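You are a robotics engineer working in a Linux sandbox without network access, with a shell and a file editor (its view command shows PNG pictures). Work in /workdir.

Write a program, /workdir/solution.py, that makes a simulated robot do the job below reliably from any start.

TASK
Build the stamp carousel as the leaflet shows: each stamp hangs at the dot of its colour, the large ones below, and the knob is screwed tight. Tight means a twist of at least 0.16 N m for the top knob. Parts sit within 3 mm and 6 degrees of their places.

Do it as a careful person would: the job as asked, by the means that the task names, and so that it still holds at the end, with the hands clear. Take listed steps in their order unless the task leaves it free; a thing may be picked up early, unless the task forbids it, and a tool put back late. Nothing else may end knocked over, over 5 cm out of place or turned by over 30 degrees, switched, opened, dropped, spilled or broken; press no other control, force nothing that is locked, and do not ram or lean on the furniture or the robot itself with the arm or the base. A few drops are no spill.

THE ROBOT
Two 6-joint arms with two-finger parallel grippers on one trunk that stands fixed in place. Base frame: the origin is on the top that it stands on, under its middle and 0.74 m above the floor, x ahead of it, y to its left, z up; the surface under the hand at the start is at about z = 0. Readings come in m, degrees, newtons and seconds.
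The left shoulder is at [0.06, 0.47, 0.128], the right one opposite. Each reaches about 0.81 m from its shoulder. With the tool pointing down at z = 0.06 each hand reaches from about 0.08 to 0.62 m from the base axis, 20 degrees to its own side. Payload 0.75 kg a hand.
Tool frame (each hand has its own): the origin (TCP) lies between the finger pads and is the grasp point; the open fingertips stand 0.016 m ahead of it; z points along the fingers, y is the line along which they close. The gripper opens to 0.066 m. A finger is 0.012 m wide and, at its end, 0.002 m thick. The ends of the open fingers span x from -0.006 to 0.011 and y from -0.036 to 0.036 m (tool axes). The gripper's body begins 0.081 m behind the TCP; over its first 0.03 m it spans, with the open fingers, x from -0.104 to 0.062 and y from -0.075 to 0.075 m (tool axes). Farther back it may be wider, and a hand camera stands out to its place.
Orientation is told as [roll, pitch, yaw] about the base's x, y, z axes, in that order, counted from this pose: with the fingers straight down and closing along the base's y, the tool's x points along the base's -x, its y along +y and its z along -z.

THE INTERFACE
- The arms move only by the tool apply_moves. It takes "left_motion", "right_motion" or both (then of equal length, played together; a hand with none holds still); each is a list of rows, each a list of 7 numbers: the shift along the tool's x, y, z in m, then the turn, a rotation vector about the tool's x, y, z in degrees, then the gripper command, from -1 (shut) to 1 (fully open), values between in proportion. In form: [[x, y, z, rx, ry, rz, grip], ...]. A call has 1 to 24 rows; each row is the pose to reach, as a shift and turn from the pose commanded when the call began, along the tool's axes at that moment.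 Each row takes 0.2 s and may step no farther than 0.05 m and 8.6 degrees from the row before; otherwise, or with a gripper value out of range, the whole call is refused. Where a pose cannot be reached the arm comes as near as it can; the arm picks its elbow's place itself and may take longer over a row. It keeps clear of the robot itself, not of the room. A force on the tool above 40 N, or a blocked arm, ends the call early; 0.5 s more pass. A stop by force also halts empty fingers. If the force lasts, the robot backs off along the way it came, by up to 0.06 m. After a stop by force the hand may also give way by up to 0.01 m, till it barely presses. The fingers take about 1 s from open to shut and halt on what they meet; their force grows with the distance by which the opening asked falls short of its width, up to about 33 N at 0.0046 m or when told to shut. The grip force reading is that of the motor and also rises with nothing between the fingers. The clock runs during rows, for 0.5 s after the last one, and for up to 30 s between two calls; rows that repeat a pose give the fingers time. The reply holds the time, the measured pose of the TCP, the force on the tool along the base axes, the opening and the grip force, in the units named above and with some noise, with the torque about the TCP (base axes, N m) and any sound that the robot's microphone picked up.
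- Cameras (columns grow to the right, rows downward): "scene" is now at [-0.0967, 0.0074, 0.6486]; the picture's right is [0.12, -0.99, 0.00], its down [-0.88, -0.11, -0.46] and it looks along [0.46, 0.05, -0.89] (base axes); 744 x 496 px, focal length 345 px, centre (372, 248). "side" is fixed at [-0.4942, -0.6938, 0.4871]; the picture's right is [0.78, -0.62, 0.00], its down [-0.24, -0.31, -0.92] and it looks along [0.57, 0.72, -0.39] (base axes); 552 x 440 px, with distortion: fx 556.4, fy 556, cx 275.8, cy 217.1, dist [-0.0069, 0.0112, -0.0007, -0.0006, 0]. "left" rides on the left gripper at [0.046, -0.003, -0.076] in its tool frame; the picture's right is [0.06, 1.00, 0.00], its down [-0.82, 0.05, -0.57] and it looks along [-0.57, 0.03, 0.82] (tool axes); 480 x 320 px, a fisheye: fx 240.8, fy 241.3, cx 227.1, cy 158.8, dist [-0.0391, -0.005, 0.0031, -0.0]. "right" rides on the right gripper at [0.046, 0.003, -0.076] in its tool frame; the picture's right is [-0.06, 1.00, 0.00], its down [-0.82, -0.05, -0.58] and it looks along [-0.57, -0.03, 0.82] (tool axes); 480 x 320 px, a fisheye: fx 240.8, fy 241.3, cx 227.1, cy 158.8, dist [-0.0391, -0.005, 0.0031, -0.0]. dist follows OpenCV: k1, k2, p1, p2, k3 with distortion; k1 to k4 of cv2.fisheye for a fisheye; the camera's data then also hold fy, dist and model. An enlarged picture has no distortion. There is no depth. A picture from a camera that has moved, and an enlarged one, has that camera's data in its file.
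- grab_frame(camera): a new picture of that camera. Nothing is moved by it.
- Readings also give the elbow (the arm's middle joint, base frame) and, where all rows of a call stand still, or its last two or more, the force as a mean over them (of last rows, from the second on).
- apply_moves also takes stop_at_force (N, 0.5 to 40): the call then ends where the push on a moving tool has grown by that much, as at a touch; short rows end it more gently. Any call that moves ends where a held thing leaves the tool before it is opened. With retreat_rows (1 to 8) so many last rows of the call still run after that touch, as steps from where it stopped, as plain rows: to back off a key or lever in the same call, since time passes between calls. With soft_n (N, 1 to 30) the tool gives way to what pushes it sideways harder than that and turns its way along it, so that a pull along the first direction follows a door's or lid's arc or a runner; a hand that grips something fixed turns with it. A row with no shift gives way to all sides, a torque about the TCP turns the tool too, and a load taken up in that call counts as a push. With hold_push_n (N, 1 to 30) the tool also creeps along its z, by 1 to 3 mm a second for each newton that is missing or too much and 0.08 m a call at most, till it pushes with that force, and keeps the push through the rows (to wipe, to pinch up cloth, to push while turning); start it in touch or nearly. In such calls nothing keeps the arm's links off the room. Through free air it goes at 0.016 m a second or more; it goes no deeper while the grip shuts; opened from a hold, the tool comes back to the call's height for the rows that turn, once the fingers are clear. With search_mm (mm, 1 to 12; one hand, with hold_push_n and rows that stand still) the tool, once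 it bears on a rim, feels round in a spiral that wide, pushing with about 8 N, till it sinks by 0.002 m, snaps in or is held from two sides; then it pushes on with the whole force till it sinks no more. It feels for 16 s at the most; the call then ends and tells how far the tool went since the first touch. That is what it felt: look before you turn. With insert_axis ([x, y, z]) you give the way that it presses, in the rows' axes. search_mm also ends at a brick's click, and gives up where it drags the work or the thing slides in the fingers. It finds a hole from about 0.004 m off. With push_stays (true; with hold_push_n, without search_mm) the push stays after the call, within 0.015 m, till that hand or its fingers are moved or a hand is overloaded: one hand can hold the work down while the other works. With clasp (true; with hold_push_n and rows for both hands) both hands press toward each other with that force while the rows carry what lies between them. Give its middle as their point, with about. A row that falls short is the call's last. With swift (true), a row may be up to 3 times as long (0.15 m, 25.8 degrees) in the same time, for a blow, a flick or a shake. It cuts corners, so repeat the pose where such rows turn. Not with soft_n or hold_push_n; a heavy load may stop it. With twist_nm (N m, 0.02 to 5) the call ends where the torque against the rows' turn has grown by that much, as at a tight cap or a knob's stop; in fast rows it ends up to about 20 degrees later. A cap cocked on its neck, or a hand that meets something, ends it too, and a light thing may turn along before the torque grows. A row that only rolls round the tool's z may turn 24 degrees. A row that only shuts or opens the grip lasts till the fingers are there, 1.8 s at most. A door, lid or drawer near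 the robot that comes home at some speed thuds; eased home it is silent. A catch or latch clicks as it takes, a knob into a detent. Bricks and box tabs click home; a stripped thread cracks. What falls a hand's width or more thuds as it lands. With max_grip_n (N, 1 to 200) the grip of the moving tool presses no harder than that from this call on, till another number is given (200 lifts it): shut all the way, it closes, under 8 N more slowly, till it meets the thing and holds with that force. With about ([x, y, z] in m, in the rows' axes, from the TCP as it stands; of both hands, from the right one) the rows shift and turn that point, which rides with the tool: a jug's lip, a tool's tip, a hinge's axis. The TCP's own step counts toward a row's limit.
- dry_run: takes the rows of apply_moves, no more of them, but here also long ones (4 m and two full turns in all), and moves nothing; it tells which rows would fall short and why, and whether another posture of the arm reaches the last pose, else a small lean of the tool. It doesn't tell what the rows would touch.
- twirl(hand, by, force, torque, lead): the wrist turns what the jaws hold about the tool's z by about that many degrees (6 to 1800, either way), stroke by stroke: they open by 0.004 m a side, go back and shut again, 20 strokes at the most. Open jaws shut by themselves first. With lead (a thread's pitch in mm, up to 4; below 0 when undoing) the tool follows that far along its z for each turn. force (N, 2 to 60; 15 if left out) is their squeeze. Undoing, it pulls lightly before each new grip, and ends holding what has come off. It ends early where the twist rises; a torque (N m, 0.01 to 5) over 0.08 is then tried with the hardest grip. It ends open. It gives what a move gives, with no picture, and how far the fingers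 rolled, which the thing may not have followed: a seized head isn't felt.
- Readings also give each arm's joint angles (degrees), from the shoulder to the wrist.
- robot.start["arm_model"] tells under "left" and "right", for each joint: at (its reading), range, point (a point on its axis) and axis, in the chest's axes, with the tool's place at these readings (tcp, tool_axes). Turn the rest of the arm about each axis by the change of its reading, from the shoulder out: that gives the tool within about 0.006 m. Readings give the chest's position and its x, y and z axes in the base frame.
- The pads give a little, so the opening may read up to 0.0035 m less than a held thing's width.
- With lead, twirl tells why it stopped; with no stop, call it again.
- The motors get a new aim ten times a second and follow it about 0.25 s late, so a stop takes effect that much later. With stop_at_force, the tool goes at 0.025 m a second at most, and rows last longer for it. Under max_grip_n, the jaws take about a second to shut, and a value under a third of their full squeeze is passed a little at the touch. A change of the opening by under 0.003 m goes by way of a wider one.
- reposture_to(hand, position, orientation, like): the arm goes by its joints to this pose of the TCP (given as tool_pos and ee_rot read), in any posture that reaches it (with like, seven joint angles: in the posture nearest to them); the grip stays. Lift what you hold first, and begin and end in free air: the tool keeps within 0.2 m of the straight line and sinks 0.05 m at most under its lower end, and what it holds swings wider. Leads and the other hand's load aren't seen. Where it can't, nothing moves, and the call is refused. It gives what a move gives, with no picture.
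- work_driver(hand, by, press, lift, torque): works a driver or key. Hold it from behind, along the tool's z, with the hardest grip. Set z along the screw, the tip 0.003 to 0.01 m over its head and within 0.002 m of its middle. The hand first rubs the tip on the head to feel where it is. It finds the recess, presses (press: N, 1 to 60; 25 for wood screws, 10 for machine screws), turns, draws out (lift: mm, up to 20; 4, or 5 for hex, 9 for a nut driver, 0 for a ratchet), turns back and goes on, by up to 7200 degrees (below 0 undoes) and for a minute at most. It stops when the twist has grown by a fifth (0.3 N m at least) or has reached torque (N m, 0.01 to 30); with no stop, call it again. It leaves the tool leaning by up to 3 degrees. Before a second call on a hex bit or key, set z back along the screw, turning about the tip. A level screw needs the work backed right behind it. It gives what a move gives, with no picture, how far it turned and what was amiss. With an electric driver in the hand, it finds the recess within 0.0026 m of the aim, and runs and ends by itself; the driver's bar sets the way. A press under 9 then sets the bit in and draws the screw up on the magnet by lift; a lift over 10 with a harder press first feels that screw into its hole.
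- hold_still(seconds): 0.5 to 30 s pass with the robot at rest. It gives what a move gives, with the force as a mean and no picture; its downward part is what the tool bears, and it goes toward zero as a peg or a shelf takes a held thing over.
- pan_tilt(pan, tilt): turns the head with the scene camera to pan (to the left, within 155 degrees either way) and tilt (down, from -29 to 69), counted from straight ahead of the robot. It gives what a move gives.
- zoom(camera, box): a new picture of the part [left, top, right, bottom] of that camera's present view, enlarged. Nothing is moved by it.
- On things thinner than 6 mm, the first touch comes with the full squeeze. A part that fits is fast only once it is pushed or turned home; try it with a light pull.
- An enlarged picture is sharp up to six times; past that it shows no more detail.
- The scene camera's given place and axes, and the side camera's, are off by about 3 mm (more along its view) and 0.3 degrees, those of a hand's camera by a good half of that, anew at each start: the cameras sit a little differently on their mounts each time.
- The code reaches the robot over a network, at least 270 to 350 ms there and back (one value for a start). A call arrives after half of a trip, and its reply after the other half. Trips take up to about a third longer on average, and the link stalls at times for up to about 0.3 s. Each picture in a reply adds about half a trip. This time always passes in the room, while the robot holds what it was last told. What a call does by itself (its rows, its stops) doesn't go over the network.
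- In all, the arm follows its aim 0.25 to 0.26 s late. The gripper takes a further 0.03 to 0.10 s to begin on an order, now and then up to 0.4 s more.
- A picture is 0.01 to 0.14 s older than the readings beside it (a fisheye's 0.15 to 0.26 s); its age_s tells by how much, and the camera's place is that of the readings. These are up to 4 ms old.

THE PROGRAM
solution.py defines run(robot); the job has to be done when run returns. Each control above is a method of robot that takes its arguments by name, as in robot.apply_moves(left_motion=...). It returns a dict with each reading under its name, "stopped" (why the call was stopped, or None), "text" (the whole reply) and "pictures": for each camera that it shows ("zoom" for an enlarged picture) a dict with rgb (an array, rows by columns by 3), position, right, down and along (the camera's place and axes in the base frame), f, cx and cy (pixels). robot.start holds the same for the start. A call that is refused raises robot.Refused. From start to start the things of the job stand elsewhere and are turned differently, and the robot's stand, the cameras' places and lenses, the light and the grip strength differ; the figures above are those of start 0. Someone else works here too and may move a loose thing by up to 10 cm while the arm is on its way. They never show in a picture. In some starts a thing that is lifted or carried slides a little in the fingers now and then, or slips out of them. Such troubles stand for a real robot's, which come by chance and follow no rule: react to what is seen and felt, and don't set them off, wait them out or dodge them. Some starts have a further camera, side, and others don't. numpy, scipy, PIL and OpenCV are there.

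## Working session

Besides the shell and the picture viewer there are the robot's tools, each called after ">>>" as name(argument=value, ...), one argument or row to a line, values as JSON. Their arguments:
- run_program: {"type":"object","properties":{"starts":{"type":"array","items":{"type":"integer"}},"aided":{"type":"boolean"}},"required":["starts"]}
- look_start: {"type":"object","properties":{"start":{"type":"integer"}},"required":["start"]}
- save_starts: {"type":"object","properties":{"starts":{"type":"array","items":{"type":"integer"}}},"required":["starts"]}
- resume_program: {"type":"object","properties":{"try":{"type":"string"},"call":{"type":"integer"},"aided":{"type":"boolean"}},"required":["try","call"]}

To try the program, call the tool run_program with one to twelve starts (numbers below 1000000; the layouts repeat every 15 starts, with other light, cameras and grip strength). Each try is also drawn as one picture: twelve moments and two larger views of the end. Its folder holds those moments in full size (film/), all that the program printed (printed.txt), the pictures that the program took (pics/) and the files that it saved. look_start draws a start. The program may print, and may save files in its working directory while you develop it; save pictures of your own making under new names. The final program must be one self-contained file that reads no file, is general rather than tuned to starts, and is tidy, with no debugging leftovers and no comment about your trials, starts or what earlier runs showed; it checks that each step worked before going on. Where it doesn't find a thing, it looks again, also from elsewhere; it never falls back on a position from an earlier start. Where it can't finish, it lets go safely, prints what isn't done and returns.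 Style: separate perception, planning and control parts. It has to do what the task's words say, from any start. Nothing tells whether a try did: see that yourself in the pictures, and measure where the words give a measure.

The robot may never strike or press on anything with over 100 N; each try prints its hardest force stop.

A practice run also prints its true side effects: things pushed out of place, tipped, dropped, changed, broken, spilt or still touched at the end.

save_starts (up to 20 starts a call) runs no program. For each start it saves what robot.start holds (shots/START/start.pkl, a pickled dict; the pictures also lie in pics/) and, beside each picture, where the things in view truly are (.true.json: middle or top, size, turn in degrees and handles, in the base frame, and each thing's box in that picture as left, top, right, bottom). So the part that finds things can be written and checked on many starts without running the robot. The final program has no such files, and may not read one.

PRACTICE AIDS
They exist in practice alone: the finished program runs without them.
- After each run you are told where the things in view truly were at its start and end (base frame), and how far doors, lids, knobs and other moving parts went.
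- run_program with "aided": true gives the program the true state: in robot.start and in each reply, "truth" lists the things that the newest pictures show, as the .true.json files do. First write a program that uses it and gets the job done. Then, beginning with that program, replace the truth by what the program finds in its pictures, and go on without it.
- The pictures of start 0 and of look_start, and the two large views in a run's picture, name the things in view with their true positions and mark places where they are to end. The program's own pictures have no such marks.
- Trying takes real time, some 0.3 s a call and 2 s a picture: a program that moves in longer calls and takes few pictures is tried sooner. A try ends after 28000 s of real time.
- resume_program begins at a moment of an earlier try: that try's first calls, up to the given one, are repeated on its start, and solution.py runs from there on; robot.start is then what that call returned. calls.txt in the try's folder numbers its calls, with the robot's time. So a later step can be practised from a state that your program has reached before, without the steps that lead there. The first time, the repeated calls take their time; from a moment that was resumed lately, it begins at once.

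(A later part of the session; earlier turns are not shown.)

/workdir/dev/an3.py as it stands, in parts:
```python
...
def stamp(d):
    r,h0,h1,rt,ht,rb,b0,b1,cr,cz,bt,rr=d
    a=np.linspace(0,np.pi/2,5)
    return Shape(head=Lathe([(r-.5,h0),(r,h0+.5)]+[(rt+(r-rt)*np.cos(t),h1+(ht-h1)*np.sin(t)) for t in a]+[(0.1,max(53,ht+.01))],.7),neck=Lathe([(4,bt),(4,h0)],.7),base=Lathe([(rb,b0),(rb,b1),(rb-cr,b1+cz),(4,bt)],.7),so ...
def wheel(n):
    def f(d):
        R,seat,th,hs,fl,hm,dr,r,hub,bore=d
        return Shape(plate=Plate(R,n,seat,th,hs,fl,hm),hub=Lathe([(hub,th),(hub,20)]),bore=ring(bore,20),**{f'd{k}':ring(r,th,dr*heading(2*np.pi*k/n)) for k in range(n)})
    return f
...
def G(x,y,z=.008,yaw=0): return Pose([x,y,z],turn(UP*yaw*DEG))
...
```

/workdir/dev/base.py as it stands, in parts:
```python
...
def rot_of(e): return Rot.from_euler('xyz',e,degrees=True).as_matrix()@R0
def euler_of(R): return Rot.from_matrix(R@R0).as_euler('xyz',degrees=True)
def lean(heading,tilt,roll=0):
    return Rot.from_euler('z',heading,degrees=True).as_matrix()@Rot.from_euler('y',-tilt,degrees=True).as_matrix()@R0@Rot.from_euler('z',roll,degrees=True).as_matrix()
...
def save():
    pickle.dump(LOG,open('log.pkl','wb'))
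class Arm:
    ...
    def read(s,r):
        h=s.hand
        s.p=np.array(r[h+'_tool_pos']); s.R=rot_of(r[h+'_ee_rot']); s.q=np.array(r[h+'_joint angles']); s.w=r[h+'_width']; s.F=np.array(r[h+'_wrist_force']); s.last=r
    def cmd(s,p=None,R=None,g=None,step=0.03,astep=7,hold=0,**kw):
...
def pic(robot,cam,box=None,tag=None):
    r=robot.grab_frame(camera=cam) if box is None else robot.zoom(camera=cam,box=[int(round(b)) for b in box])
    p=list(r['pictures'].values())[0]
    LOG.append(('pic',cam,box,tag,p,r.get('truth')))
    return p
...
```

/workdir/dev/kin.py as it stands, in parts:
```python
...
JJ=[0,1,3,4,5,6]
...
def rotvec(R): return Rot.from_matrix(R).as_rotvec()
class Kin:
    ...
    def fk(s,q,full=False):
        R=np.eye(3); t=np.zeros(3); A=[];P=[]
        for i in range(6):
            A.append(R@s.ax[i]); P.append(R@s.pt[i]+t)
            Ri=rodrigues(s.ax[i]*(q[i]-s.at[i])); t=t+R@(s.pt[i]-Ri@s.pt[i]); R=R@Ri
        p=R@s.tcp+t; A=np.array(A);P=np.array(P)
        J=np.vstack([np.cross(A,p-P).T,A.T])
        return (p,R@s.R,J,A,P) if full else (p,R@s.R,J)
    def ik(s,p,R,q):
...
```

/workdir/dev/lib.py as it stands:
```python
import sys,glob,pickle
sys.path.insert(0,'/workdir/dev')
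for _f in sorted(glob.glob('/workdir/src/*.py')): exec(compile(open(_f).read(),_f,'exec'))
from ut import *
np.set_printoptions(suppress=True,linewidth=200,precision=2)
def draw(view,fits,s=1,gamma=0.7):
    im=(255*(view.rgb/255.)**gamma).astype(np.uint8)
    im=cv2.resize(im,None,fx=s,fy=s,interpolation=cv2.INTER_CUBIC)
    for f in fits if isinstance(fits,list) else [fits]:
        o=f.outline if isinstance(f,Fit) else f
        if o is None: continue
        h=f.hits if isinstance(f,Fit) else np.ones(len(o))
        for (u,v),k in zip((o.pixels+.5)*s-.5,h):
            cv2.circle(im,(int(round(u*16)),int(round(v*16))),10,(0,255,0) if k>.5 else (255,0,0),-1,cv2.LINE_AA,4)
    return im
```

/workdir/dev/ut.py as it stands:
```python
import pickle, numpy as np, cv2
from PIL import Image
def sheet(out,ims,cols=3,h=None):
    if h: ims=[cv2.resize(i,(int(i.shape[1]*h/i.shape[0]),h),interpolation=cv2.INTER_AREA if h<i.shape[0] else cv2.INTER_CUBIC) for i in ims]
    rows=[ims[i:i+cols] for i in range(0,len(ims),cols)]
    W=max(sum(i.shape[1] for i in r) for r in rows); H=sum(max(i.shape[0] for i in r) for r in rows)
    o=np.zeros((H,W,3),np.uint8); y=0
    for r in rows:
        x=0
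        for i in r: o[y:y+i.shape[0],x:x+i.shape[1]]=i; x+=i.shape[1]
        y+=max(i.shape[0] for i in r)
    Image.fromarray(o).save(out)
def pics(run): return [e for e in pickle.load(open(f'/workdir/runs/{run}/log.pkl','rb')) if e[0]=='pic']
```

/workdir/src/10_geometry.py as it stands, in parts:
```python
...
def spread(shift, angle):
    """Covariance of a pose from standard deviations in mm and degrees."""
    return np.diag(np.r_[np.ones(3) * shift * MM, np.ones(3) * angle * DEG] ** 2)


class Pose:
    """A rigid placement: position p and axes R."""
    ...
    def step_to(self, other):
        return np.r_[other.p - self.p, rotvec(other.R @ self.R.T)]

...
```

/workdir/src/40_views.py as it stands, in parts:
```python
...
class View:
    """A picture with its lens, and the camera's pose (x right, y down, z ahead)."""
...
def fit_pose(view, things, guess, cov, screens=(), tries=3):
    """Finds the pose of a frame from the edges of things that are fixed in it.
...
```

View /workdir/pics/a.png

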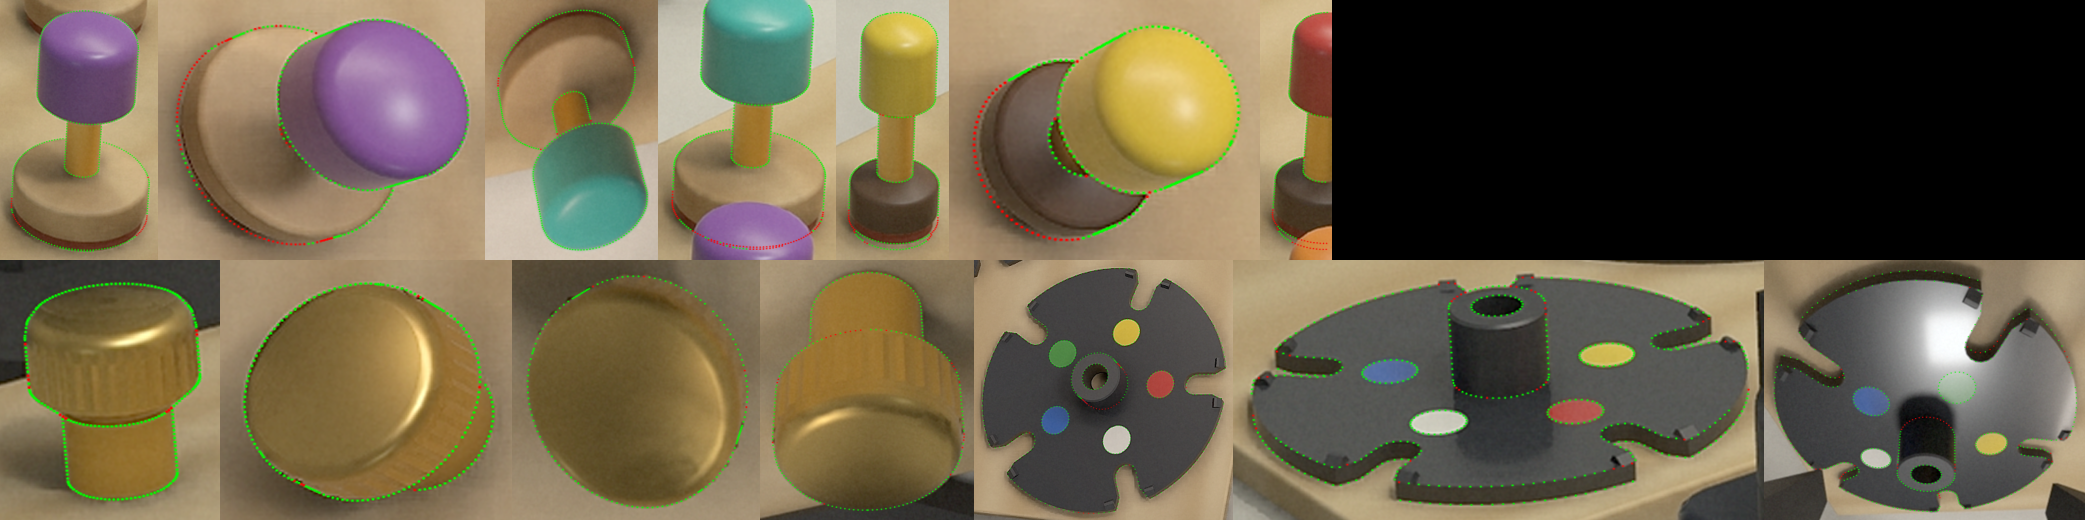

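```bash
cd /workdir; cat > dev/an4.py <<'E'
from an3 import *
from kin import *; from base import rot_of
import json
LS=stamp([11.4,33.3,48,7,52,16,3,11,1,1.2,14,14.6]); SS=stamp([8.4,33.6,48.4,4.3,52.4,10,3,11.6,1.4,1.5,14.4,9])
for S in (LS,SS):
    for p in S.pieces.values(): p.pitch=.002
LW=wheel(8)([82,66.75,4,4.55,5.3,6.75,46.2,7.55,9.7,5.2]); SW=wheel(5)([50,37.75,4,4.55,5.3,6.75,23.2,5.55,9.7,5.2])
out={}
for s in range(3):
    L=pickle.load(open(f'runs/004_start{s}/log.pkl','rb')); st=pickle.load(open(f'shots/{s}/start.pkl','rb'))
    T=json.load(open(f'shots/{s}/pics/000_scene.true.json'))['things']
    th={'right':[({'large stamp':LS,'small stamp':SS}[t['name']],G(*t['centre'][:2]),['head','neck']) for t in T if 'stamp' in t['name']],
        'left':[({'large wheel':LW,'small wheel':SW}[t['name']],G(*t['centre'][:2],yaw=t['yaw']-90)) for t in T if 'wheel' in t['name']]}
    for e in L:
        if e[0]!='pic': r=e[4]; continue
        if e[3]!='cal': continue
        h=e[1]; v=View(e[4]); tool=Pose(r[h+'_tool_pos'],rot_of(r[h+'_ee_rot'])); g=Pose(tool.p)
        f=fit_pose(v,[(a,g.inv()@b,*c) for a,b,*c in th[h]],g,spread(5,2.5),tries=4)
        x=-g.step_to(f.pose)
        out.setdefault((s,h),[]).append((np.array(r[h+'_joint angles'])[JJ],x,f.cov,f.share,f.support))
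pickle.dump(out,open('dev/cal.pkl','wb'))
for k,v in out.items():
    print(k)
    for q,x,c,sh,su in v[:9]: print('  ',np.round(q).astype(int),x[:3]*1e3,x[3:]/DEG,'%.2f %d'%(sh,su))
E
time python3 dev/an4.py
```

```text
(0, 'right')
   [ 62 -40 144  -2  78 -28] [1.95 0.36 0.64] [-0.41 -1.22 -0.9 ] 0.63 431
   [ 65 -30 133  -9  64  36] [1.12 3.45 2.18] [-0.92 -0.68 -0.9 ] 0.86 138
   [ 79 -32 138  -1  84  -5] [1.24 1.94 0.57] [-0.23 -1.26 -0.91] 0.65 406
   [ 91 -27 126  -2  77  51] [1.18 1.58 0.53] [ 0.64 -0.51 -0.74] 0.78 357
   [ 45 -20 125   1  84  48] [ 0.47 -0.15  0.46] [-1.08 -1.58 -0.92] 0.83 113
   [ 74 -24 126   2  69  17] [-0.04  2.26  1.16] [-0.49 -1.03 -0.93] 0.90 288
   [105 -38 138  -6  71  56] [-0.01  3.16  1.79] [ 0.49 -0.28 -0.7 ] 0.70 417
   [ 72 -25 123  -1  77  20] [0.38 2.27 1.45] [-0.53 -1.14 -1.03] 0.88 300
   [ 96 -37 134  -2  91  12] [1.53 2.71 0.91] [ 0.4  -0.92 -0.83] 0.73 458
(0, 'left')
   [ 51 -10 119   2  80  -3] [1.52 1.74 0.86] [ 0.42 -0.43  0.75] 0.87 948
   [ 91 -26 135  -2  71 -20] [ 2.2  -0.08  1.  ] [-0.24 -0.68  0.86] 0.90 975
   [ 63 -34 135  -1  79 -44] [3.23 1.23 0.8 ] [-0.08 -0.8   0.92] 0.81 1107
   [ 68 -45 139   1  83 -26] [2.   1.35 1.13] [-0.05 -0.77  0.97] 0.77 1063
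   [ 66 -32 148   4  47  -6] [0.87 2.11 0.46] [-0.02 -0.22  0.74] 0.87 938
   [ 59   1 115  -3  83  28] [-0.16  1.1   1.68] [ 0.16 -0.55  0.77] 0.87 479
   [ 58 -12 117  -7  62  -7] [1.03 0.49 0.22] [-0.19 -0.23  0.49] 0.50 47
   [ 69 -24 140  -5  69 -14] [1.92 0.97 1.28] [ 0.09 -0.77  0.73] 0.57 776
   [ 82 -23 132   3  62 -33] [2.92 0.58 0.71] [ 0.12 -0.41  1.2 ] 0.86 628
(1, 'right')
   [ 63 -40 144  -2  78 -26] [-3.47 -1.92 -3.09] [0.25 2.31 1.2 ] 0.70 487
   [ 65 -30 133  -9  65  36] [-1.22 -3.21 -3.15] [-0.89  1.95  1.03] 0.81 184
   [ 79 -32 137  -1  84  -5] [-2.97 -4.12 -1.39] [-0.85  2.5   1.17] 0.76 496
   [ 91 -27 126  -2  77  51] [-1.65 -5.08 -2.32] [-1.47  1.93  1.23] 0.78 394
   [ 44 -20 125   1  84  47] [-4.49 -0.39  1.08] [0.63 1.41 0.93] 0.96 160
   [ 74 -24 126   2  69  17] [-1.47 -3.49 -1.81] [-0.65  1.94  1.1 ] 0.91 327
   [105 -38 139  -6  71  57] [-0.69 -6.12 -3.55] [-2.21  1.15  1.09] 0.68 412
   [ 71 -25 124  -1  77  20] [-2.54 -2.83 -1.64] [-0.65  2.01  1.21] 0.92 362
   [ 96 -37 134  -2  91  12] [-1.95 -5.4  -1.51] [-1.88  2.29  1.46] 0.78 495
(1, 'left')
   [ 51 -10 119   2  80  -3] [ 0.1  -6.66 -0.2 ] [-1.19 -1.72  2.48] 0.85 915
   [ 91 -26 135  -2  72 -20] [-5.57 -9.23  0.76] [-2.4  -0.3   2.42] 0.88 960
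   [ 63 -34 135  -1  79 -44] [-2.08 -7.98  1.13] [-2.01 -1.26  2.59] 0.79 1093
   [ 67 -44 138   2  82 -29] [-2.45 -7.66  1.01] [-2.16 -0.89  2.67] 0.78 1087
   [ 66 -32 147   6  46  -8] [-2.24 -7.5   3.35] [-2.1  -0.36  2.44] 0.84 880
   [ 60   1 114  -2  83  27] [-0.3  -5.98 -0.6 ] [-1.82 -1.81  2.29] 0.88 450
   [ 59 -11 116  -6  62  -8] [ 0.34 -5.4   1.71] [-1.91  0.01  2.98] 0.53 88
   [ 70 -24 139  -5  69 -15] [-2.84 -9.    0.84] [-2.02 -1.13  2.45] 0.57 776
   [ 83 -24 133   4  62 -34] [-3.71 -8.98  2.08] [-2.18  0.11  2.4 ] 0.87 625
(2, 'right')
   [ 63 -41 144  -1  78 -27] [ 4.8  -4.79  0.29] [-2.39 -0.58 -0.81] 0.67 469
   [ 65 -30 133  -9  65  36] [ 5.79 -3.47 -0.56] [-2.11 -0.55 -0.77] 0.82 177
   [ 79 -32 137   0  84  -5] [ 6.66 -4.25  0.79] [-2.29 -1.29 -0.79] 0.73 476
   [ 91 -27 126  -2  77  51] [ 7.64 -2.98 -1.17] [-1.74 -1.58 -0.91] 0.75 371
   [ 44 -20 125   1  83  47] [ 2.99 -4.21  0.72] [-2.66 -0.81 -0.4 ] 0.93 142
   [ 74 -24 126   2  69  17] [ 5.62 -4.03 -1.31] [-2.06 -0.69 -0.55] 0.92 339
   [106 -39 139  -6  71  57] [ 9.25 -2.15 -1.42] [-1.27 -1.6  -0.92] 0.73 442
   [ 72 -25 123  -1  77  20] [ 5.41 -3.33 -0.53] [-2.4  -0.91 -0.84] 0.91 355
   [ 96 -38 134  -2  91  13] [ 7.96 -2.76  0.93] [-1.77 -1.97 -1.17] 0.78 494
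(2, 'left')
   [ 51 -11 120   2  80  -3] [ 7.67  1.39 -3.11] [ 2.49 -3.08 -4.96] 0.80 900
   [ 91 -26 135  -1  72 -20] [ 9.05 -6.18 -5.25] [ 0.88 -4.37 -4.94] 0.84 913
   [ 63 -34 135  -1  79 -44] [ 6.81 -1.45 -4.18] [ 2.28 -3.94 -4.38] 0.82 1124
   [ 70 -46 139   2  83 -25] [ 8.68 -2.83 -4.35] [ 2.13 -4.61 -3.73] 0.77 1075
   [ 68 -34 148   4  46  -4] [ 6.93 -3.9  -4.44] [ 2.4  -4.66 -5.14] 0.76 817
   [ 60  -1 115  -2  83  28] [ 9.11  2.41 -2.49] [ 1.78 -3.25 -5.2 ] 0.86 504
   [ 59 -13 117  -6  63  -7] [ 5.62  1.2  -0.27] [ 1.59 -4.75 -4.42] 0.76 104
   [ 71 -25 140  -4  70 -13] [10.69 -3.49 -3.09] [ 2.3  -3.44 -5.27] 0.58 793
   [ 84 -25 133   3  62 -31] [ 5.99 -4.11 -5.95] [ 0.54 -5.03 -4.83] 0.81 598
real	0m24.225s
user	0m23.539s
sys	0m0.988s
```

```bash
cd /workdir; cat > dev/an5.py <<'E'
from lib import *
from kin import Kin,JJ
out=pickle.load(open('dev/cal.pkl','rb'))
def grav(K,q):
    p,R,J,A,P=K.fk(q,True)
    ms=[(0.8,(P[1]+P[2])/2*0.6+0.4*P[2],1),(0.32,(P[2]+P[3])/2,2),(0.41,(P[3]+P[4])/2,3),(0.12,P[4]+0.045*R[:,2],4),(0.6,P[4]+0.105*R[:,2]-0.01*R[:,0],5)]
    return np.array([sum(A[j]@np.cross(c-P[j],-9.81*m*UP) for m,c,k in ms if k>=j) for j in range(6)])
for (s,h),v in out.items():
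    K=Kin(pickle.load(open(f'shots/{s}/start.pkl','rb')),h)
    for mode in (0,1,2):
        A=[];b=[];F=[]
        for q,x,c,sh,su in v:
            if su<250: continue
            p,R,J=K.fk(q*DEG); t=grav(K,q*DEG)
            M=np.c_[J,np.r_[R,np.zeros((3,3))],np.r_[np.zeros((3,3)),R]]; sd=[2*DEG]*6+[.0012]*3+[.15*DEG]*3
            if mode>=1: M=np.c_[M,(J*t)[:,1:]]; sd+=[.5*DEG]*2+[2*DEG]*3
            if mode>=2: M=np.c_[M,(J*np.tanh(t/[1,.3,.3,.05,.05,.05]))[:,1:]]; sd+=[.5*DEG]*5
            W=np.linalg.cholesky(np.linalg.inv(c+spread(.3,.1))).T
            A.append(W@M); b.append(W@x); F.append((M,x))
        th=np.linalg.lstsq(np.vstack(A+[np.diag(1/np.array(sd))]),np.concatenate(b+[np.zeros(len(sd))]),rcond=None)[0]
        r=np.array([x-M@th for M,x in F])
        print(s,h,mode,len(F),'res',r[:,:3].std(0)*1e3,r[:,3:].std(0)/DEG,'off',th[:6]/DEG,'cam',th[6:9]*1e3,th[12:]/DEG)
E
python3 dev/an5.py
```

```text
0 right 0 14 res [0.49 0.7  0.45] [0.24 0.26 0.1 ] off [ 0.42  0.27 -0.2  -0.95 -0.43  1.43] cam [ 0.71  0.82 -0.53] []
0 right 1 14 res [0.47 0.67 0.36] [0.24 0.26 0.1 ] off [ 0.36  0.23  0.64 -0.9  -0.37  1.37] cam [0.91 0.89 0.25] [ 0.01 -0.28 -0.62  0.9   0.08]
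0 right 2 14 res [0.48 0.66 0.36] [0.24 0.26 0.1 ] off [ 0.33  0.38  0.58 -0.89 -0.37  1.34] cam [0.99 0.96 0.29] [ 0.01 -0.28  0.44  0.2   0.07 -0.16  0.04 -0.1   0.09  0.09]
0 left 0 19 res [0.45 0.2  0.2 ] [0.09 0.14 0.11] off [ 0.23  0.19 -0.09 -0.33 -0.42  1.11] cam [ 3.    1.54 -1.3 ] []
0 left 1 19 res [0.44 0.2  0.19] [0.09 0.14 0.11] off [ 0.25  0.19  0.03 -0.34 -0.28  1.12] cam [ 2.86  1.59 -0.83] [-0.01 -0.06  0.67  0.25  0.12]
0 left 2 19 res [0.44 0.2  0.18] [0.09 0.14 0.11] off [ 0.25  0.05  0.   -0.34 -0.27  1.13] cam [ 2.84  1.61 -0.77] [-0.02 -0.05  0.55  0.18  0.06  0.16  0.    0.01  0.01  0.07]
1 right 0 18 res [0.52 0.94 0.56] [0.25 0.15 0.11] off [-0.86 -0.42  0.49  1.96  0.75 -2.34] cam [-0.59 -1.75  1.4 ] []
1 right 1 18 res [0.49 0.88 0.5 ] [0.25 0.16 0.12] off [-0.82 -0.1   1.67  1.91  0.63 -2.29] cam [-0.49 -1.68  0.09] [-0.05 -0.32  0.14 -0.32 -0.36]
1 right 2 18 res [0.47 0.83 0.51] [0.21 0.15 0.11] off [-0.82 -0.77  1.39  2.01  0.7  -2.34] cam [-0.5  -2.12  0.34] [-0.08 -0.28  0.09  1.63 -0.23  0.72  0.09 -0.   -0.33 -0.28]
1 left 0 18 res [0.84 1.53 0.5 ] [0.25 0.2  0.14] off [ 0.94 -0.08 -0.09  0.32 -1.89  3.12] cam [-0.66  0.35 -0.44] []
1 left 1 18 res [0.78 1.49 0.42] [0.28 0.2  0.14] off [ 0.89 -0.29 -0.72  0.38 -1.73  3.05] cam [-0.81  0.41  0.63] [ 0.01  0.18  0.7   0.29 -0.22]
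1 left 2 18 res [0.73 1.48 0.42] [0.29 0.2  0.14] off [ 0.83 -0.42 -1.19  0.4  -1.64  2.99] cam [-0.86  0.22  1.02] [ 0.    0.32  0.91  1.36 -0.01  0.15 -0.07 -0.01 -0.2  -0.02]
2 right 0 18 res [0.44 1.17 0.5 ] [0.23 0.18 0.09] off [ 0.14  0.29 -0.15 -1.86  1.51  1.41] cam [-1.51 -0.74  0.51] []
2 right 1 18 res [0.45 1.13 0.45] [0.2  0.21 0.09] off [ 0.23  0.7  -0.31 -1.92  1.43  1.5 ] cam [-1.4  -0.82 -0.79] [-0.1   0.07  0.4  -0.73 -0.41]
2 right 2 18 res [0.5  1.04 0.45] [0.23 0.19 0.09] off [ 0.24  0.03 -0.42 -1.83  1.49  1.46] cam [-1.43 -1.21 -0.54] [-0.13  0.1  -0.25  1.04 -0.27  0.71 -0.03  0.06 -0.3  -0.33]
2 left 0 19 res [1.93 1.78 1.55] [0.28 0.41 1.81] off [ 1.06  1.08 -0.8  -3.97  0.63 -2.34] cam [-4.28  0.69  3.9 ] []
2 left 1 19 res [1.88 1.75 1.31] [0.27 0.36 1.8 ] off [ 1.05  1.27 -1.48 -3.94  0.55 -2.36] cam [-4.21  0.8   3.48] [-0.06  0.23  0.43 -0.53 -4.54]
2 left 2 19 res [1.78 1.76 1.29] [0.27 0.34 1.66] off [ 1.07  1.21 -1.65 -3.92  0.39 -2.47] cam [-3.71  0.88  2.8 ] [-0.12  0.32  3.7  -1.04 -2.58  0.36 -0.1  -0.3  -0.01 -3.14]
```

```bash
cd /workdir; cat > dev/e4.py <<'E'
def run(robot):
    rng=np.random.default_rng(2)
    L=Arm(robot,'left'); R=Arm(robot,'right')
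    for A in (L,R):
        for g in (1,0,-0.4,-0.8,1):
            A.cmd(g=g,hold=2); pic(robot,A.hand,[77,8,377,308],('fingers',A.w))
    for A,p,Rr in ((L,[0.14,0.05,0.23],lean(-78,35)),(R,[0.14,-0.11,0.11],lean(77,30))):
        K=Kin(robot.start,A.hand); sg=np.sign(p[1])
        A.cmd([0.2,sg*0.25,0.22],lean(-sg*55,0))
        r=robot.reposture_to(hand=A.hand,position=[float(x) for x in A.cp],orientation=[float(x) for x in euler_of(A.cR)]); A.read(r)
        print(r['clock'],A.p-A.cp,r['stopped'],[k for k in r if k not in robot.start])
        A.cmd(p,Rr,hold=2)
        q0,_=K.ik(A.cp,A.cR,np.radians(A.q)[JJ])
        seq=list(np.cumsum([.1]*10+[-.1]*20+[.1]*16))
        for a in seq: A.cmd(*K.fk(q0+np.radians(a)*np.array([1,1,-1,1.5,1.5,1.5]))[:2])
        for i in range(24): A.cmd(*K.fk(q0+np.radians(rng.uniform(-1,1,6))*np.array([1,1,-1,1.5,1.5,1.5]))[:2])
        for i in range(4): A.cmd(hold=5)
        A.cmd([0.2,sg*0.25,0.22],lean(-sg*55,0))
    save()
E
cat dev/base.py dev/kin.py dev/e4.py > solution.py
```

```text
(no output)
```

>>> run_program(
  starts=[0,1,2,3,4,6],
  aided=true,
)

```text
start 0: the program ran to its end; ended at 203 s after 176 calls; force stops 0; side effects: none; picture: runs/006_start0/film.png
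truly, at the start (base frame, m): carousel foot middle [0.144, -0.024, 0.09], turned -67.0 degrees; short sleeve middle [0.198, 0.158, 0.032], turned -89.0 degrees; large wheel middle [0.141, 0.283, 0.018], turned -64.0 degrees; large stamp middle [0.138, -0.228, 0.035], turned -88.0 degrees; large stamp middle [0.01, -0.291, 0.035], turned -88.0 degrees; large stamp middle [0.077, -0.347, 0.035], turned -88.0 degrees; large stamp middle [0.201, -0.168, 0.035], turned -88.0 degrees; large stamp middle [0.071, -0.172, 0.035], turned -88.0 degrees; large stamp middle [0.205, -0.285, 0.035], turned -88.0 degrees; large stamp middle [0.008, -0.232, 0.035], turned -88.0 degrees; large stamp middle [0.14, -0.287, 0.035], turned -88.0 degrees; long sleeve middle [0.137, 0.155, 0.037], turned -89.0 degrees; small wheel middle [0.024, 0.187, 0.018], turned -64.0 degrees; small stamp middle [0.012, -0.349, 0.035], turned -88.0 degrees; small stamp middle [0.073, -0.23, 0.035], turned -88.0 degrees; small stamp middle [0.006, -0.174, 0.035], turned -88.0 degrees
truly, at the end (base frame, m): carousel foot middle [0.144, -0.024, 0.09], turned -67.0 degrees; short sleeve middle [0.198, 0.158, 0.032], turned -89.0 degrees; large wheel middle [0.141, 0.283, 0.018], turned -64.0 degrees; large stamp middle [0.138, -0.228, 0.035], turned -88.0 degrees; large stamp middle [0.01, -0.291, 0.035], turned -88.0 degrees; large stamp middle [0.077, -0.347, 0.035], turned -88.0 degrees; large stamp middle [0.201, -0.168, 0.035], turned -88.0 degrees; large stamp middle [0.071, -0.172, 0.035], turned -88.0 degrees; large stamp middle [0.205, -0.285, 0.035], turned -88.0 degrees; large stamp middle [0.008, -0.232, 0.035], turned -88.0 degrees; large stamp middle [0.14, -0.287, 0.035], turned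 -88.0 degrees; long sleeve middle [0.137, 0.155, 0.037], turned -89.0 degrees; small wheel middle [0.024, 0.187, 0.018], turned -64.0 degrees; small stamp middle [0.012, -0.349, 0.035], turned -88.0 degrees; small stamp middle [0.073, -0.23, 0.035], turned -88.0 degrees; small stamp middle [0.006, -0.174, 0.035], turned -88.0 degrees
26.3 [-0.0016  0.0015 -0.004 ] None []
115.5 [ 0.002  -0.0008 -0.002 ] None []

start 1: the program ran to its end; ended at 196 s after 176 calls; force stops 0; side effects: none; picture: runs/006_start1/film.png
truly, at the start (base frame, m): carousel foot middle [0.138, -0.006, 0.09], turned -77.0 degrees; short sleeve middle [0.201, 0.15, 0.032], turned -83.0 degrees; large wheel middle [0.131, 0.268, 0.018], turned -58.0 degrees; large stamp middle [0.137, -0.222, 0.035], turned -91.0 degrees; large stamp middle [0.006, -0.279, 0.035], turned -91.0 degrees; large stamp middle [0.071, -0.338, 0.035], turned -91.0 degrees; large stamp middle [0.202, -0.164, 0.035], turned -91.0 degrees; large stamp middle [0.072, -0.163, 0.035], turned -91.0 degrees; large stamp middle [0.201, -0.281, 0.035], turned -91.0 degrees; large stamp middle [0.007, -0.221, 0.035], turned -91.0 degrees; large stamp middle [0.136, -0.281, 0.035], turned -91.0 degrees; long sleeve middle [0.14, 0.141, 0.037], turned -83.0 degrees; small wheel middle [0.025, 0.161, 0.018], turned -58.0 degrees; small stamp middle [0.006, -0.338, 0.035], turned -91.0 degrees; small stamp middle [0.072, -0.221, 0.035], turned -91.0 degrees; small stamp middle [0.007, -0.162, 0.035], turned -91.0 degrees
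truly, at the end (base frame, m): carousel foot middle [0.138, -0.006, 0.09], turned -77.0 degrees; short sleeve middle [0.201, 0.15, 0.032], turned -83.0 degrees; large wheel middle [0.131, 0.268, 0.018], turned -58.0 degrees; large stamp middle [0.137, -0.222, 0.035], turned -91.0 degrees; large stamp middle [0.006, -0.279, 0.035], turned -91.0 degrees; large stamp middle [0.071, -0.338, 0.035], turned -91.0 degrees; large stamp middle [0.202, -0.164, 0.035], turned -91.0 degrees; large stamp middle [0.072, -0.163, 0.035], turned -91.0 degrees; large stamp middle [0.201, -0.281, 0.035], turned -91.0 degrees; large stamp middle [0.007, -0.221, 0.035], turned -91.0 degrees; large stamp middle [0.136, -0.281, 0.035], turned -91.0 degrees; long sleeve middle [0.14, 0.141, 0.037], turned -83.0 degrees; small wheel middle [0.025, 0.161, 0.018], turned -58.0 degrees; small stamp middle [0.006, -0.338, 0.035], turned -91.0 degrees; small stamp middle [0.072, -0.221, 0.035], turned -91.0 degrees; small stamp middle [0.007, -0.162, 0.035], turned -91.0 degrees
25.2 [-1.1e-03 -1.0e-04 -1.8e-03] None []
111.7 [ 0.0004 -0.001  -0.0008] None []

start 2: the program ran to its end; ended at 206 s after 176 calls; force stops 0; side effects: none; picture: runs/006_start2/film.png
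truly, at the start (base frame, m): carousel foot middle [0.16, -0.04, 0.09], turned -93.0 degrees; short sleeve middle [0.188, 0.142, 0.032], turned -94.0 degrees; large wheel middle [0.141, 0.272, 0.018], turned -69.0 degrees; large stamp middle [0.143, -0.217, 0.035], turned -88.0 degrees; large stamp middle [0.015, -0.279, 0.035], turned -88.0 degrees; large stamp middle [0.081, -0.335, 0.035], turned -88.0 degrees; large stamp middle [0.206, -0.156, 0.035], turned -88.0 degrees; large stamp middle [0.076, -0.16, 0.035], turned -88.0 degrees; large stamp middle [0.21, -0.273, 0.035], turned -88.0 degrees; large stamp middle [0.013, -0.22, 0.035], turned -88.0 degrees; large stamp middle [0.145, -0.275, 0.035], turned -88.0 degrees; long sleeve middle [0.126, 0.145, 0.037], turned -94.0 degrees; small wheel middle [0.017, 0.187, 0.018], turned -69.0 degrees; small stamp middle [0.016, -0.337, 0.035], turned -88.0 degrees; small stamp middle [0.078, -0.219, 0.035], turned -88.0 degrees; small stamp middle [0.011, -0.162, 0.035], turned -88.0 degrees
truly, at the end (base frame, m): carousel foot middle [0.16, -0.04, 0.09], turned -93.0 degrees; short sleeve middle [0.188, 0.142, 0.032], turned -94.0 degrees; large wheel middle [0.141, 0.272, 0.018], turned -69.0 degrees; large stamp middle [0.143, -0.217, 0.035], turned -88.0 degrees; large stamp middle [0.015, -0.279, 0.035], turned -88.0 degrees; large stamp middle [0.081, -0.335, 0.035], turned -88.0 degrees; large stamp middle [0.206, -0.156, 0.035], turned -88.0 degrees; large stamp middle [0.076, -0.16, 0.035], turned -88.0 degrees; large stamp middle [0.21, -0.273, 0.035], turned -88.0 degrees; large stamp middle [0.013, -0.22, 0.035], turned -88.0 degrees; large stamp middle [0.145, -0.275, 0.035], turned -88.0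 degrees; long sleeve middle [0.126, 0.145, 0.037], turned -94.0 degrees; small wheel middle [0.017, 0.187, 0.018], turned -69.0 degrees; small stamp middle [0.016, -0.337, 0.035], turned -88.0 degrees; small stamp middle [0.078, -0.219, 0.035], turned -88.0 degrees; small stamp middle [0.011, -0.162, 0.035], turned -88.0 degrees
26.6 [-0.0007 -0.0007 -0.0007] None []
118.2 [ 0.0013 -0.001  -0.0012] None []

start 3: the program ran to its end; ended at 215 s after 176 calls; force stops 0; side effects: none; picture: runs/006_start3/film.png
truly, at the start (base frame, m): carousel foot middle [0.131, 0.017, 0.09], turned -82.0 degrees; short sleeve middle [0.211, 0.17, 0.032], turned -81.0 degrees; large wheel middle [0.137, 0.286, 0.018], turned -56.0 degrees; large stamp middle [0.137, -0.195, 0.035], turned -84.0 degrees; large stamp middle [0.014, -0.266, 0.035], turned -84.0 degrees; large stamp middle [0.084, -0.317, 0.035], turned -84.0 degrees; large stamp middle [0.196, -0.13, 0.035], turned -84.0 degrees; large stamp middle [0.067, -0.143, 0.035], turned -84.0 degrees; large stamp middle [0.208, -0.246, 0.035], turned -84.0 degrees; large stamp middle [0.008, -0.207, 0.035], turned -84.0 degrees; large stamp middle [0.143, -0.253, 0.035], turned -84.0 degrees; long sleeve middle [0.15, 0.159, 0.037], turned -81.0 degrees; small wheel middle [0.035, 0.176, 0.018], turned -56.0 degrees; small stamp middle [0.019, -0.324, 0.035], turned -84.0 degrees; small stamp middle [0.073, -0.201, 0.035], turned -84.0 degrees; small stamp middle [0.002, -0.149, 0.035], turned -84.0 degrees
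truly, at the end (base frame, m): carousel foot middle [0.131, 0.017, 0.09], turned -82.0 degrees; short sleeve middle [0.211, 0.17, 0.032], turned -81.0 degrees; large wheel middle [0.137, 0.286, 0.018], turned -56.0 degrees; large stamp middle [0.137, -0.195, 0.035], turned -84.0 degrees; large stamp middle [0.014, -0.266, 0.035], turned -84.0 degrees; large stamp middle [0.084, -0.317, 0.035], turned -84.0 degrees; large stamp middle [0.196, -0.13, 0.035], turned -84.0 degrees; large stamp middle [0.067, -0.143, 0.035], turned -84.0 degrees; large stamp middle [0.208, -0.246, 0.035], turned -84.0 degrees; large stamp middle [0.008, -0.207, 0.035], turned -84.0 degrees; large stamp middle [0.143, -0.253, 0.035], turned -84.0 degrees; long sleeve middle [0.15, 0.159, 0.037], turned -81.0 degrees; small wheel middle [0.035, 0.176, 0.018], turned -56.0 degrees; small stamp middle [0.019, -0.324, 0.035], turned -84.0 degrees; small stamp middle [0.073, -0.201, 0.035], turned -84.0 degrees; small stamp middle [0.002, -0.149, 0.035], turned -84.0 degrees
28.0 [-0.0008 -0.0006 -0.0014] None []
123.0 [-0.0015  0.0001 -0.0016] None []

start 4: the program ran to its end; ended at 198 s after 176 calls; force stops 0; side effects: none; picture: runs/006_start4/film.png
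truly, at the start (base frame, m): carousel foot middle [0.149, 0.024, 0.09], turned -95.0 degrees; short sleeve middle [0.211, 0.172, 0.032], turned -88.0 degrees; large wheel middle [0.151, 0.296, 0.018], turned -63.0 degrees; large stamp middle [0.13, -0.216, 0.035], turned -93.0 degrees; large stamp middle [-0.003, -0.268, 0.035], turned -93.0 degrees; large stamp middle [0.059, -0.33, 0.035], turned -93.0 degrees; large stamp middle [0.198, -0.161, 0.035], turned -93.0 degrees; large stamp middle [0.068, -0.155, 0.035], turned -93.0 degrees; large stamp middle [0.192, -0.278, 0.035], turned -93.0 degrees; large stamp middle [0.0, -0.21, 0.035], turned -93.0 degrees; large stamp middle [0.127, -0.275, 0.035], turned -93.0 degrees; long sleeve middle [0.149, 0.168, 0.037], turned -88.0 degrees; small wheel middle [0.036, 0.198, 0.018], turned -63.0 degrees; small stamp middle [-0.006, -0.326, 0.035], turned -93.0 degrees; small stamp middle [0.065, -0.213, 0.035], turned -93.0 degrees; small stamp middle [0.003, -0.151, 0.035], turned -93.0 degrees
truly, at the end (base frame, m): carousel foot middle [0.149, 0.024, 0.09], turned -95.0 degrees; short sleeve middle [0.211, 0.172, 0.032], turned -88.0 degrees; large wheel middle [0.151, 0.296, 0.018], turned -63.0 degrees; large stamp middle [0.13, -0.216, 0.035], turned -93.0 degrees; large stamp middle [-0.003, -0.268, 0.035], turned -93.0 degrees; large stamp middle [0.059, -0.33, 0.035], turned -93.0 degrees; large stamp middle [0.198, -0.161, 0.035], turned -93.0 degrees; large stamp middle [0.068, -0.155, 0.035], turned -93.0 degrees; large stamp middle [0.192, -0.278, 0.035], turned -93.0 degrees; large stamp middle [0.0, -0.21, 0.035], turned -93.0 degrees; large stamp middle [0.127, -0.275, 0.035], turned -93.0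 degrees; long sleeve middle [0.149, 0.168, 0.037], turned -88.0 degrees; small wheel middle [0.036, 0.198, 0.018], turned -63.0 degrees; small stamp middle [-0.006, -0.326, 0.035], turned -93.0 degrees; small stamp middle [0.065, -0.213, 0.035], turned -93.0 degrees; small stamp middle [0.003, -0.151, 0.035], turned -93.0 degrees
25.4 [-0.0012  0.0024 -0.0042] None []
113.4 [-6.0e-04 -1.0e-04 -1.4e-03] None []

start 6: the program ran to its end; ended at 194 s after 176 calls; force stops 0; side effects: none; picture: runs/006_start6/film.png
truly, at the start (base frame, m): carousel foot middle [0.145, -0.037, 0.09], turned -83.0 degrees; short sleeve middle [0.199, 0.141, 0.032], turned -92.0 degrees; large wheel middle [0.147, 0.269, 0.018], turned -67.0 degrees; large stamp middle [0.154, -0.229, 0.035], turned -92.0 degrees; large stamp middle [0.022, -0.283, 0.035], turned -92.0 degrees; large stamp middle [0.085, -0.344, 0.035], turned -92.0 degrees; large stamp middle [0.221, -0.173, 0.035], turned -92.0 degrees; large stamp middle [0.091, -0.168, 0.035], turned -92.0 degrees; large stamp middle [0.217, -0.29, 0.035], turned -92.0 degrees; large stamp middle [0.024, -0.224, 0.035], turned -92.0 degrees; large stamp middle [0.152, -0.287, 0.035], turned -92.0 degrees; long sleeve middle [0.137, 0.141, 0.037], turned -92.0 degrees; small wheel middle [0.026, 0.178, 0.018], turned -67.0 degrees; small stamp middle [0.02, -0.341, 0.035], turned -92.0 degrees; small stamp middle [0.089, -0.227, 0.035], turned -92.0 degrees; small stamp middle [0.026, -0.166, 0.035], turned -92.0 degrees
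truly, at the end (base frame, m): carousel foot middle [0.145, -0.037, 0.09], turned -83.0 degrees; short sleeve middle [0.199, 0.141, 0.032], turned -92.0 degrees; large wheel middle [0.147, 0.269, 0.018], turned -67.0 degrees; large stamp middle [0.154, -0.229, 0.035], turned -92.0 degrees; large stamp middle [0.022, -0.283, 0.035], turned -92.0 degrees; large stamp middle [0.085, -0.344, 0.035], turned -92.0 degrees; large stamp middle [0.221, -0.173, 0.035], turned -92.0 degrees; large stamp middle [0.091, -0.168, 0.035], turned -92.0 degrees; large stamp middle [0.217, -0.29, 0.035], turned -92.0 degrees; large stamp middle [0.024, -0.224, 0.035], turned -92.0 degrees; large stamp middle [0.152, -0.287, 0.035], turned -92.0 degrees; long sleeve middle [0.137, 0.141, 0.037], turned -92.0 degrees; small wheel middle [0.026, 0.178, 0.018], turned -67.0 degrees; small stamp middle [0.02, -0.341, 0.035], turned -92.0 degrees; small stamp middle [0.089, -0.227, 0.035], turned -92.0 degrees; small stamp middle [0.026, -0.166, 0.035], turned -92.0 degrees
25.2 [-0.0011  0.0016 -0.0038] None []
111.2 [-0.0007 -0.0006 -0.001 ] None []
```

```bash
cd /workdir; ls -la --time-style=full-iso runs/006*/log.pkl | cut -c30-; cat > dev/an6.py <<'E'
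from lib import *
from kin import Kin,JJ; from base import rot_of
def data(s,h):
    L=pickle.load(open(f'runs/006_start{s}/log.pkl','rb')); K=Kin(pickle.load(open(f'shots/{s}/start.pkl','rb')),h)
    M=[e for e in L if e[0]=='move' and e[1]==h][6:-1]; C=[];Q=[]
    for e in M:
        r=e[4]; q=np.radians(r[h+'_joint angles'])[JJ]; p=np.array(r[h+'_tool_pos']); R=rot_of(r[h+'_ee_rot'])
        pp,RR,J=K.fk(q); w=np.r_[[1/1e-4]*3,[1/(.05*DEG)]*3]
        q=q+np.linalg.lstsq(np.r_[J*w[:,None],np.eye(6)/(.03*DEG)],np.r_[np.r_[p-pp,rotvec(R@RR.T)]*w,np.zeros(6)],rcond=None)[0]
        C.append(K.ik(e[2],e[3],q)[0]); Q.append(q)
    return np.array(C)/DEG,np.array(Q)/DEG
if __name__=='__main__':
    im=np.full((4*220,6*260,3),255,np.uint8)
    for k,(s,h) in enumerate([(0,'left'),(0,'right'),(3,'left'),(4,'right')]):
        C,Q=data(s,h)
        for j in range(6):
            x=j*260+10+np.arange(len(C))*3.2; y=k*220+110-(C-Q)[:,j]*100
            for g in (-1,-.5,0,.5,1): cv2.line(im,(j*260+5,int(k*220+110-g*100)),(j*260+255,int(k*220+110-g*100)),(200,200,200))
            cv2.polylines(im,[np.c_[x,y].astype(np.int32)],False,(150,150,255))
            d=np.r_[0,np.diff(Q[:,j])]
            for a,b,m in zip(x,y,d): cv2.circle(im,(int(a),int(b)),2,(255,0,0) if m>.04 else (0,150,0) if m<-.04 else (0,0,0),-1)
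    Image.fromarray(im).save('pics/a.png')
    for s in (0,1,2,3,4,6):
        for h in ('left','right'):
            C,Q=data(s,h); d=np.diff(Q,axis=0); e=(C-Q)[1:]
            print(s,h,' | '.join('%.2f %.2f (%.2f)'%(e[d[:,j]>.05,j].mean(),e[d[:,j]<-.05,j].mean(),(e[d[:,j]>.05,j].std()+e[d[:,j]<-.05,j].std())/2) for j in range(6)))
E
python3 dev/an6.py
```

```text
011 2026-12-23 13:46:12.072343204 +0000 runs/006_start0/log.pkl
681 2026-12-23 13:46:04.404343548 +0000 runs/006_start1/log.pkl
964 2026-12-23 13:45:32.808344967 +0000 runs/006_start2/log.pkl
939 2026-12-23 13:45:41.604344572 +0000 runs/006_start3/log.pkl
566 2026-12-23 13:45:31.956345005 +0000 runs/006_start4/log.pkl
497 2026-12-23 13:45:23.776345372 +0000 runs/006_start6/log.pkl
0 left 0.27 -0.30 (0.15) | -0.27 -1.11 (0.23) | -0.23 -0.84 (0.16) | 0.11 0.03 (0.24) | -0.20 -0.29 (0.22) | -0.04 -0.08 (0.27)
0 right 0.18 -0.31 (0.18) | -0.19 -1.00 (0.13) | -0.21 -1.03 (0.19) | -0.09 0.03 (0.31) | -0.07 -0.15 (0.21) | 0.05 -0.06 (0.40)
1 left 0.23 -0.27 (0.09) | -0.37 -1.13 (0.30) | -0.29 -0.95 (0.18) | 0.01 0.02 (0.20) | -0.09 -0.28 (0.19) | 0.14 -0.14 (0.23)
1 right 0.25 -0.15 (0.11) | -0.32 -1.01 (0.18) | -0.15 -1.02 (0.16) | -0.08 0.09 (0.26) | 0.01 -0.22 (0.19) | 0.19 0.00 (0.29)
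2 left 0.29 -0.23 (0.12) | -0.29 -1.20 (0.15) | -0.21 -0.94 (0.20) | -0.05 -0.10 (0.25) | -0.21 -0.30 (0.13) | 0.41 -0.31 (0.29)
2 right 0.13 -0.18 (0.13) | -0.11 -0.99 (0.17) | -0.30 -0.88 (0.15) | -0.05 0.10 (0.36) | -0.12 -0.28 (0.18) | -0.02 -0.04 (0.38)
3 left 0.24 -0.21 (0.10) | -0.29 -1.15 (0.26) | -0.34 -1.02 (0.22) | 0.07 0.00 (0.23) | -0.09 -0.31 (0.17) | 0.23 -0.26 (0.28)
3 right 0.35 -0.18 (0.13) | -0.19 -1.04 (0.16) | -0.16 -0.93 (0.16) | -0.18 0.01 (0.37) | -0.10 -0.18 (0.17) | 0.22 0.14 (0.42)
4 left 0.20 -0.20 (0.10) | -0.34 -1.24 (0.18) | -0.24 -1.05 (0.14) | 0.07 0.05 (0.26) | -0.13 -0.26 (0.20) | 0.17 -0.30 (0.26)
4 right 0.21 -0.17 (0.09) | -0.28 -1.01 (0.12) | -0.17 -0.81 (0.17) | -0.09 0.02 (0.31) | -0.10 -0.21 (0.21) | 0.07 0.10 (0.30)
6 left 0.23 -0.21 (0.12) | -0.28 -1.16 (0.15) | -0.23 -0.93 (0.17) | 0.11 -0.07 (0.26) | -0.13 -0.25 (0.18) | 0.13 -0.15 (0.32)
6 right 0.36 -0.31 (0.11) | -0.25 -1.06 (0.17) | -0.23 -0.88 (0.12) | -0.17 -0.01 (0.23) | -0.11 -0.23 (0.17) | 0.31 -0.03 (0.32)
```

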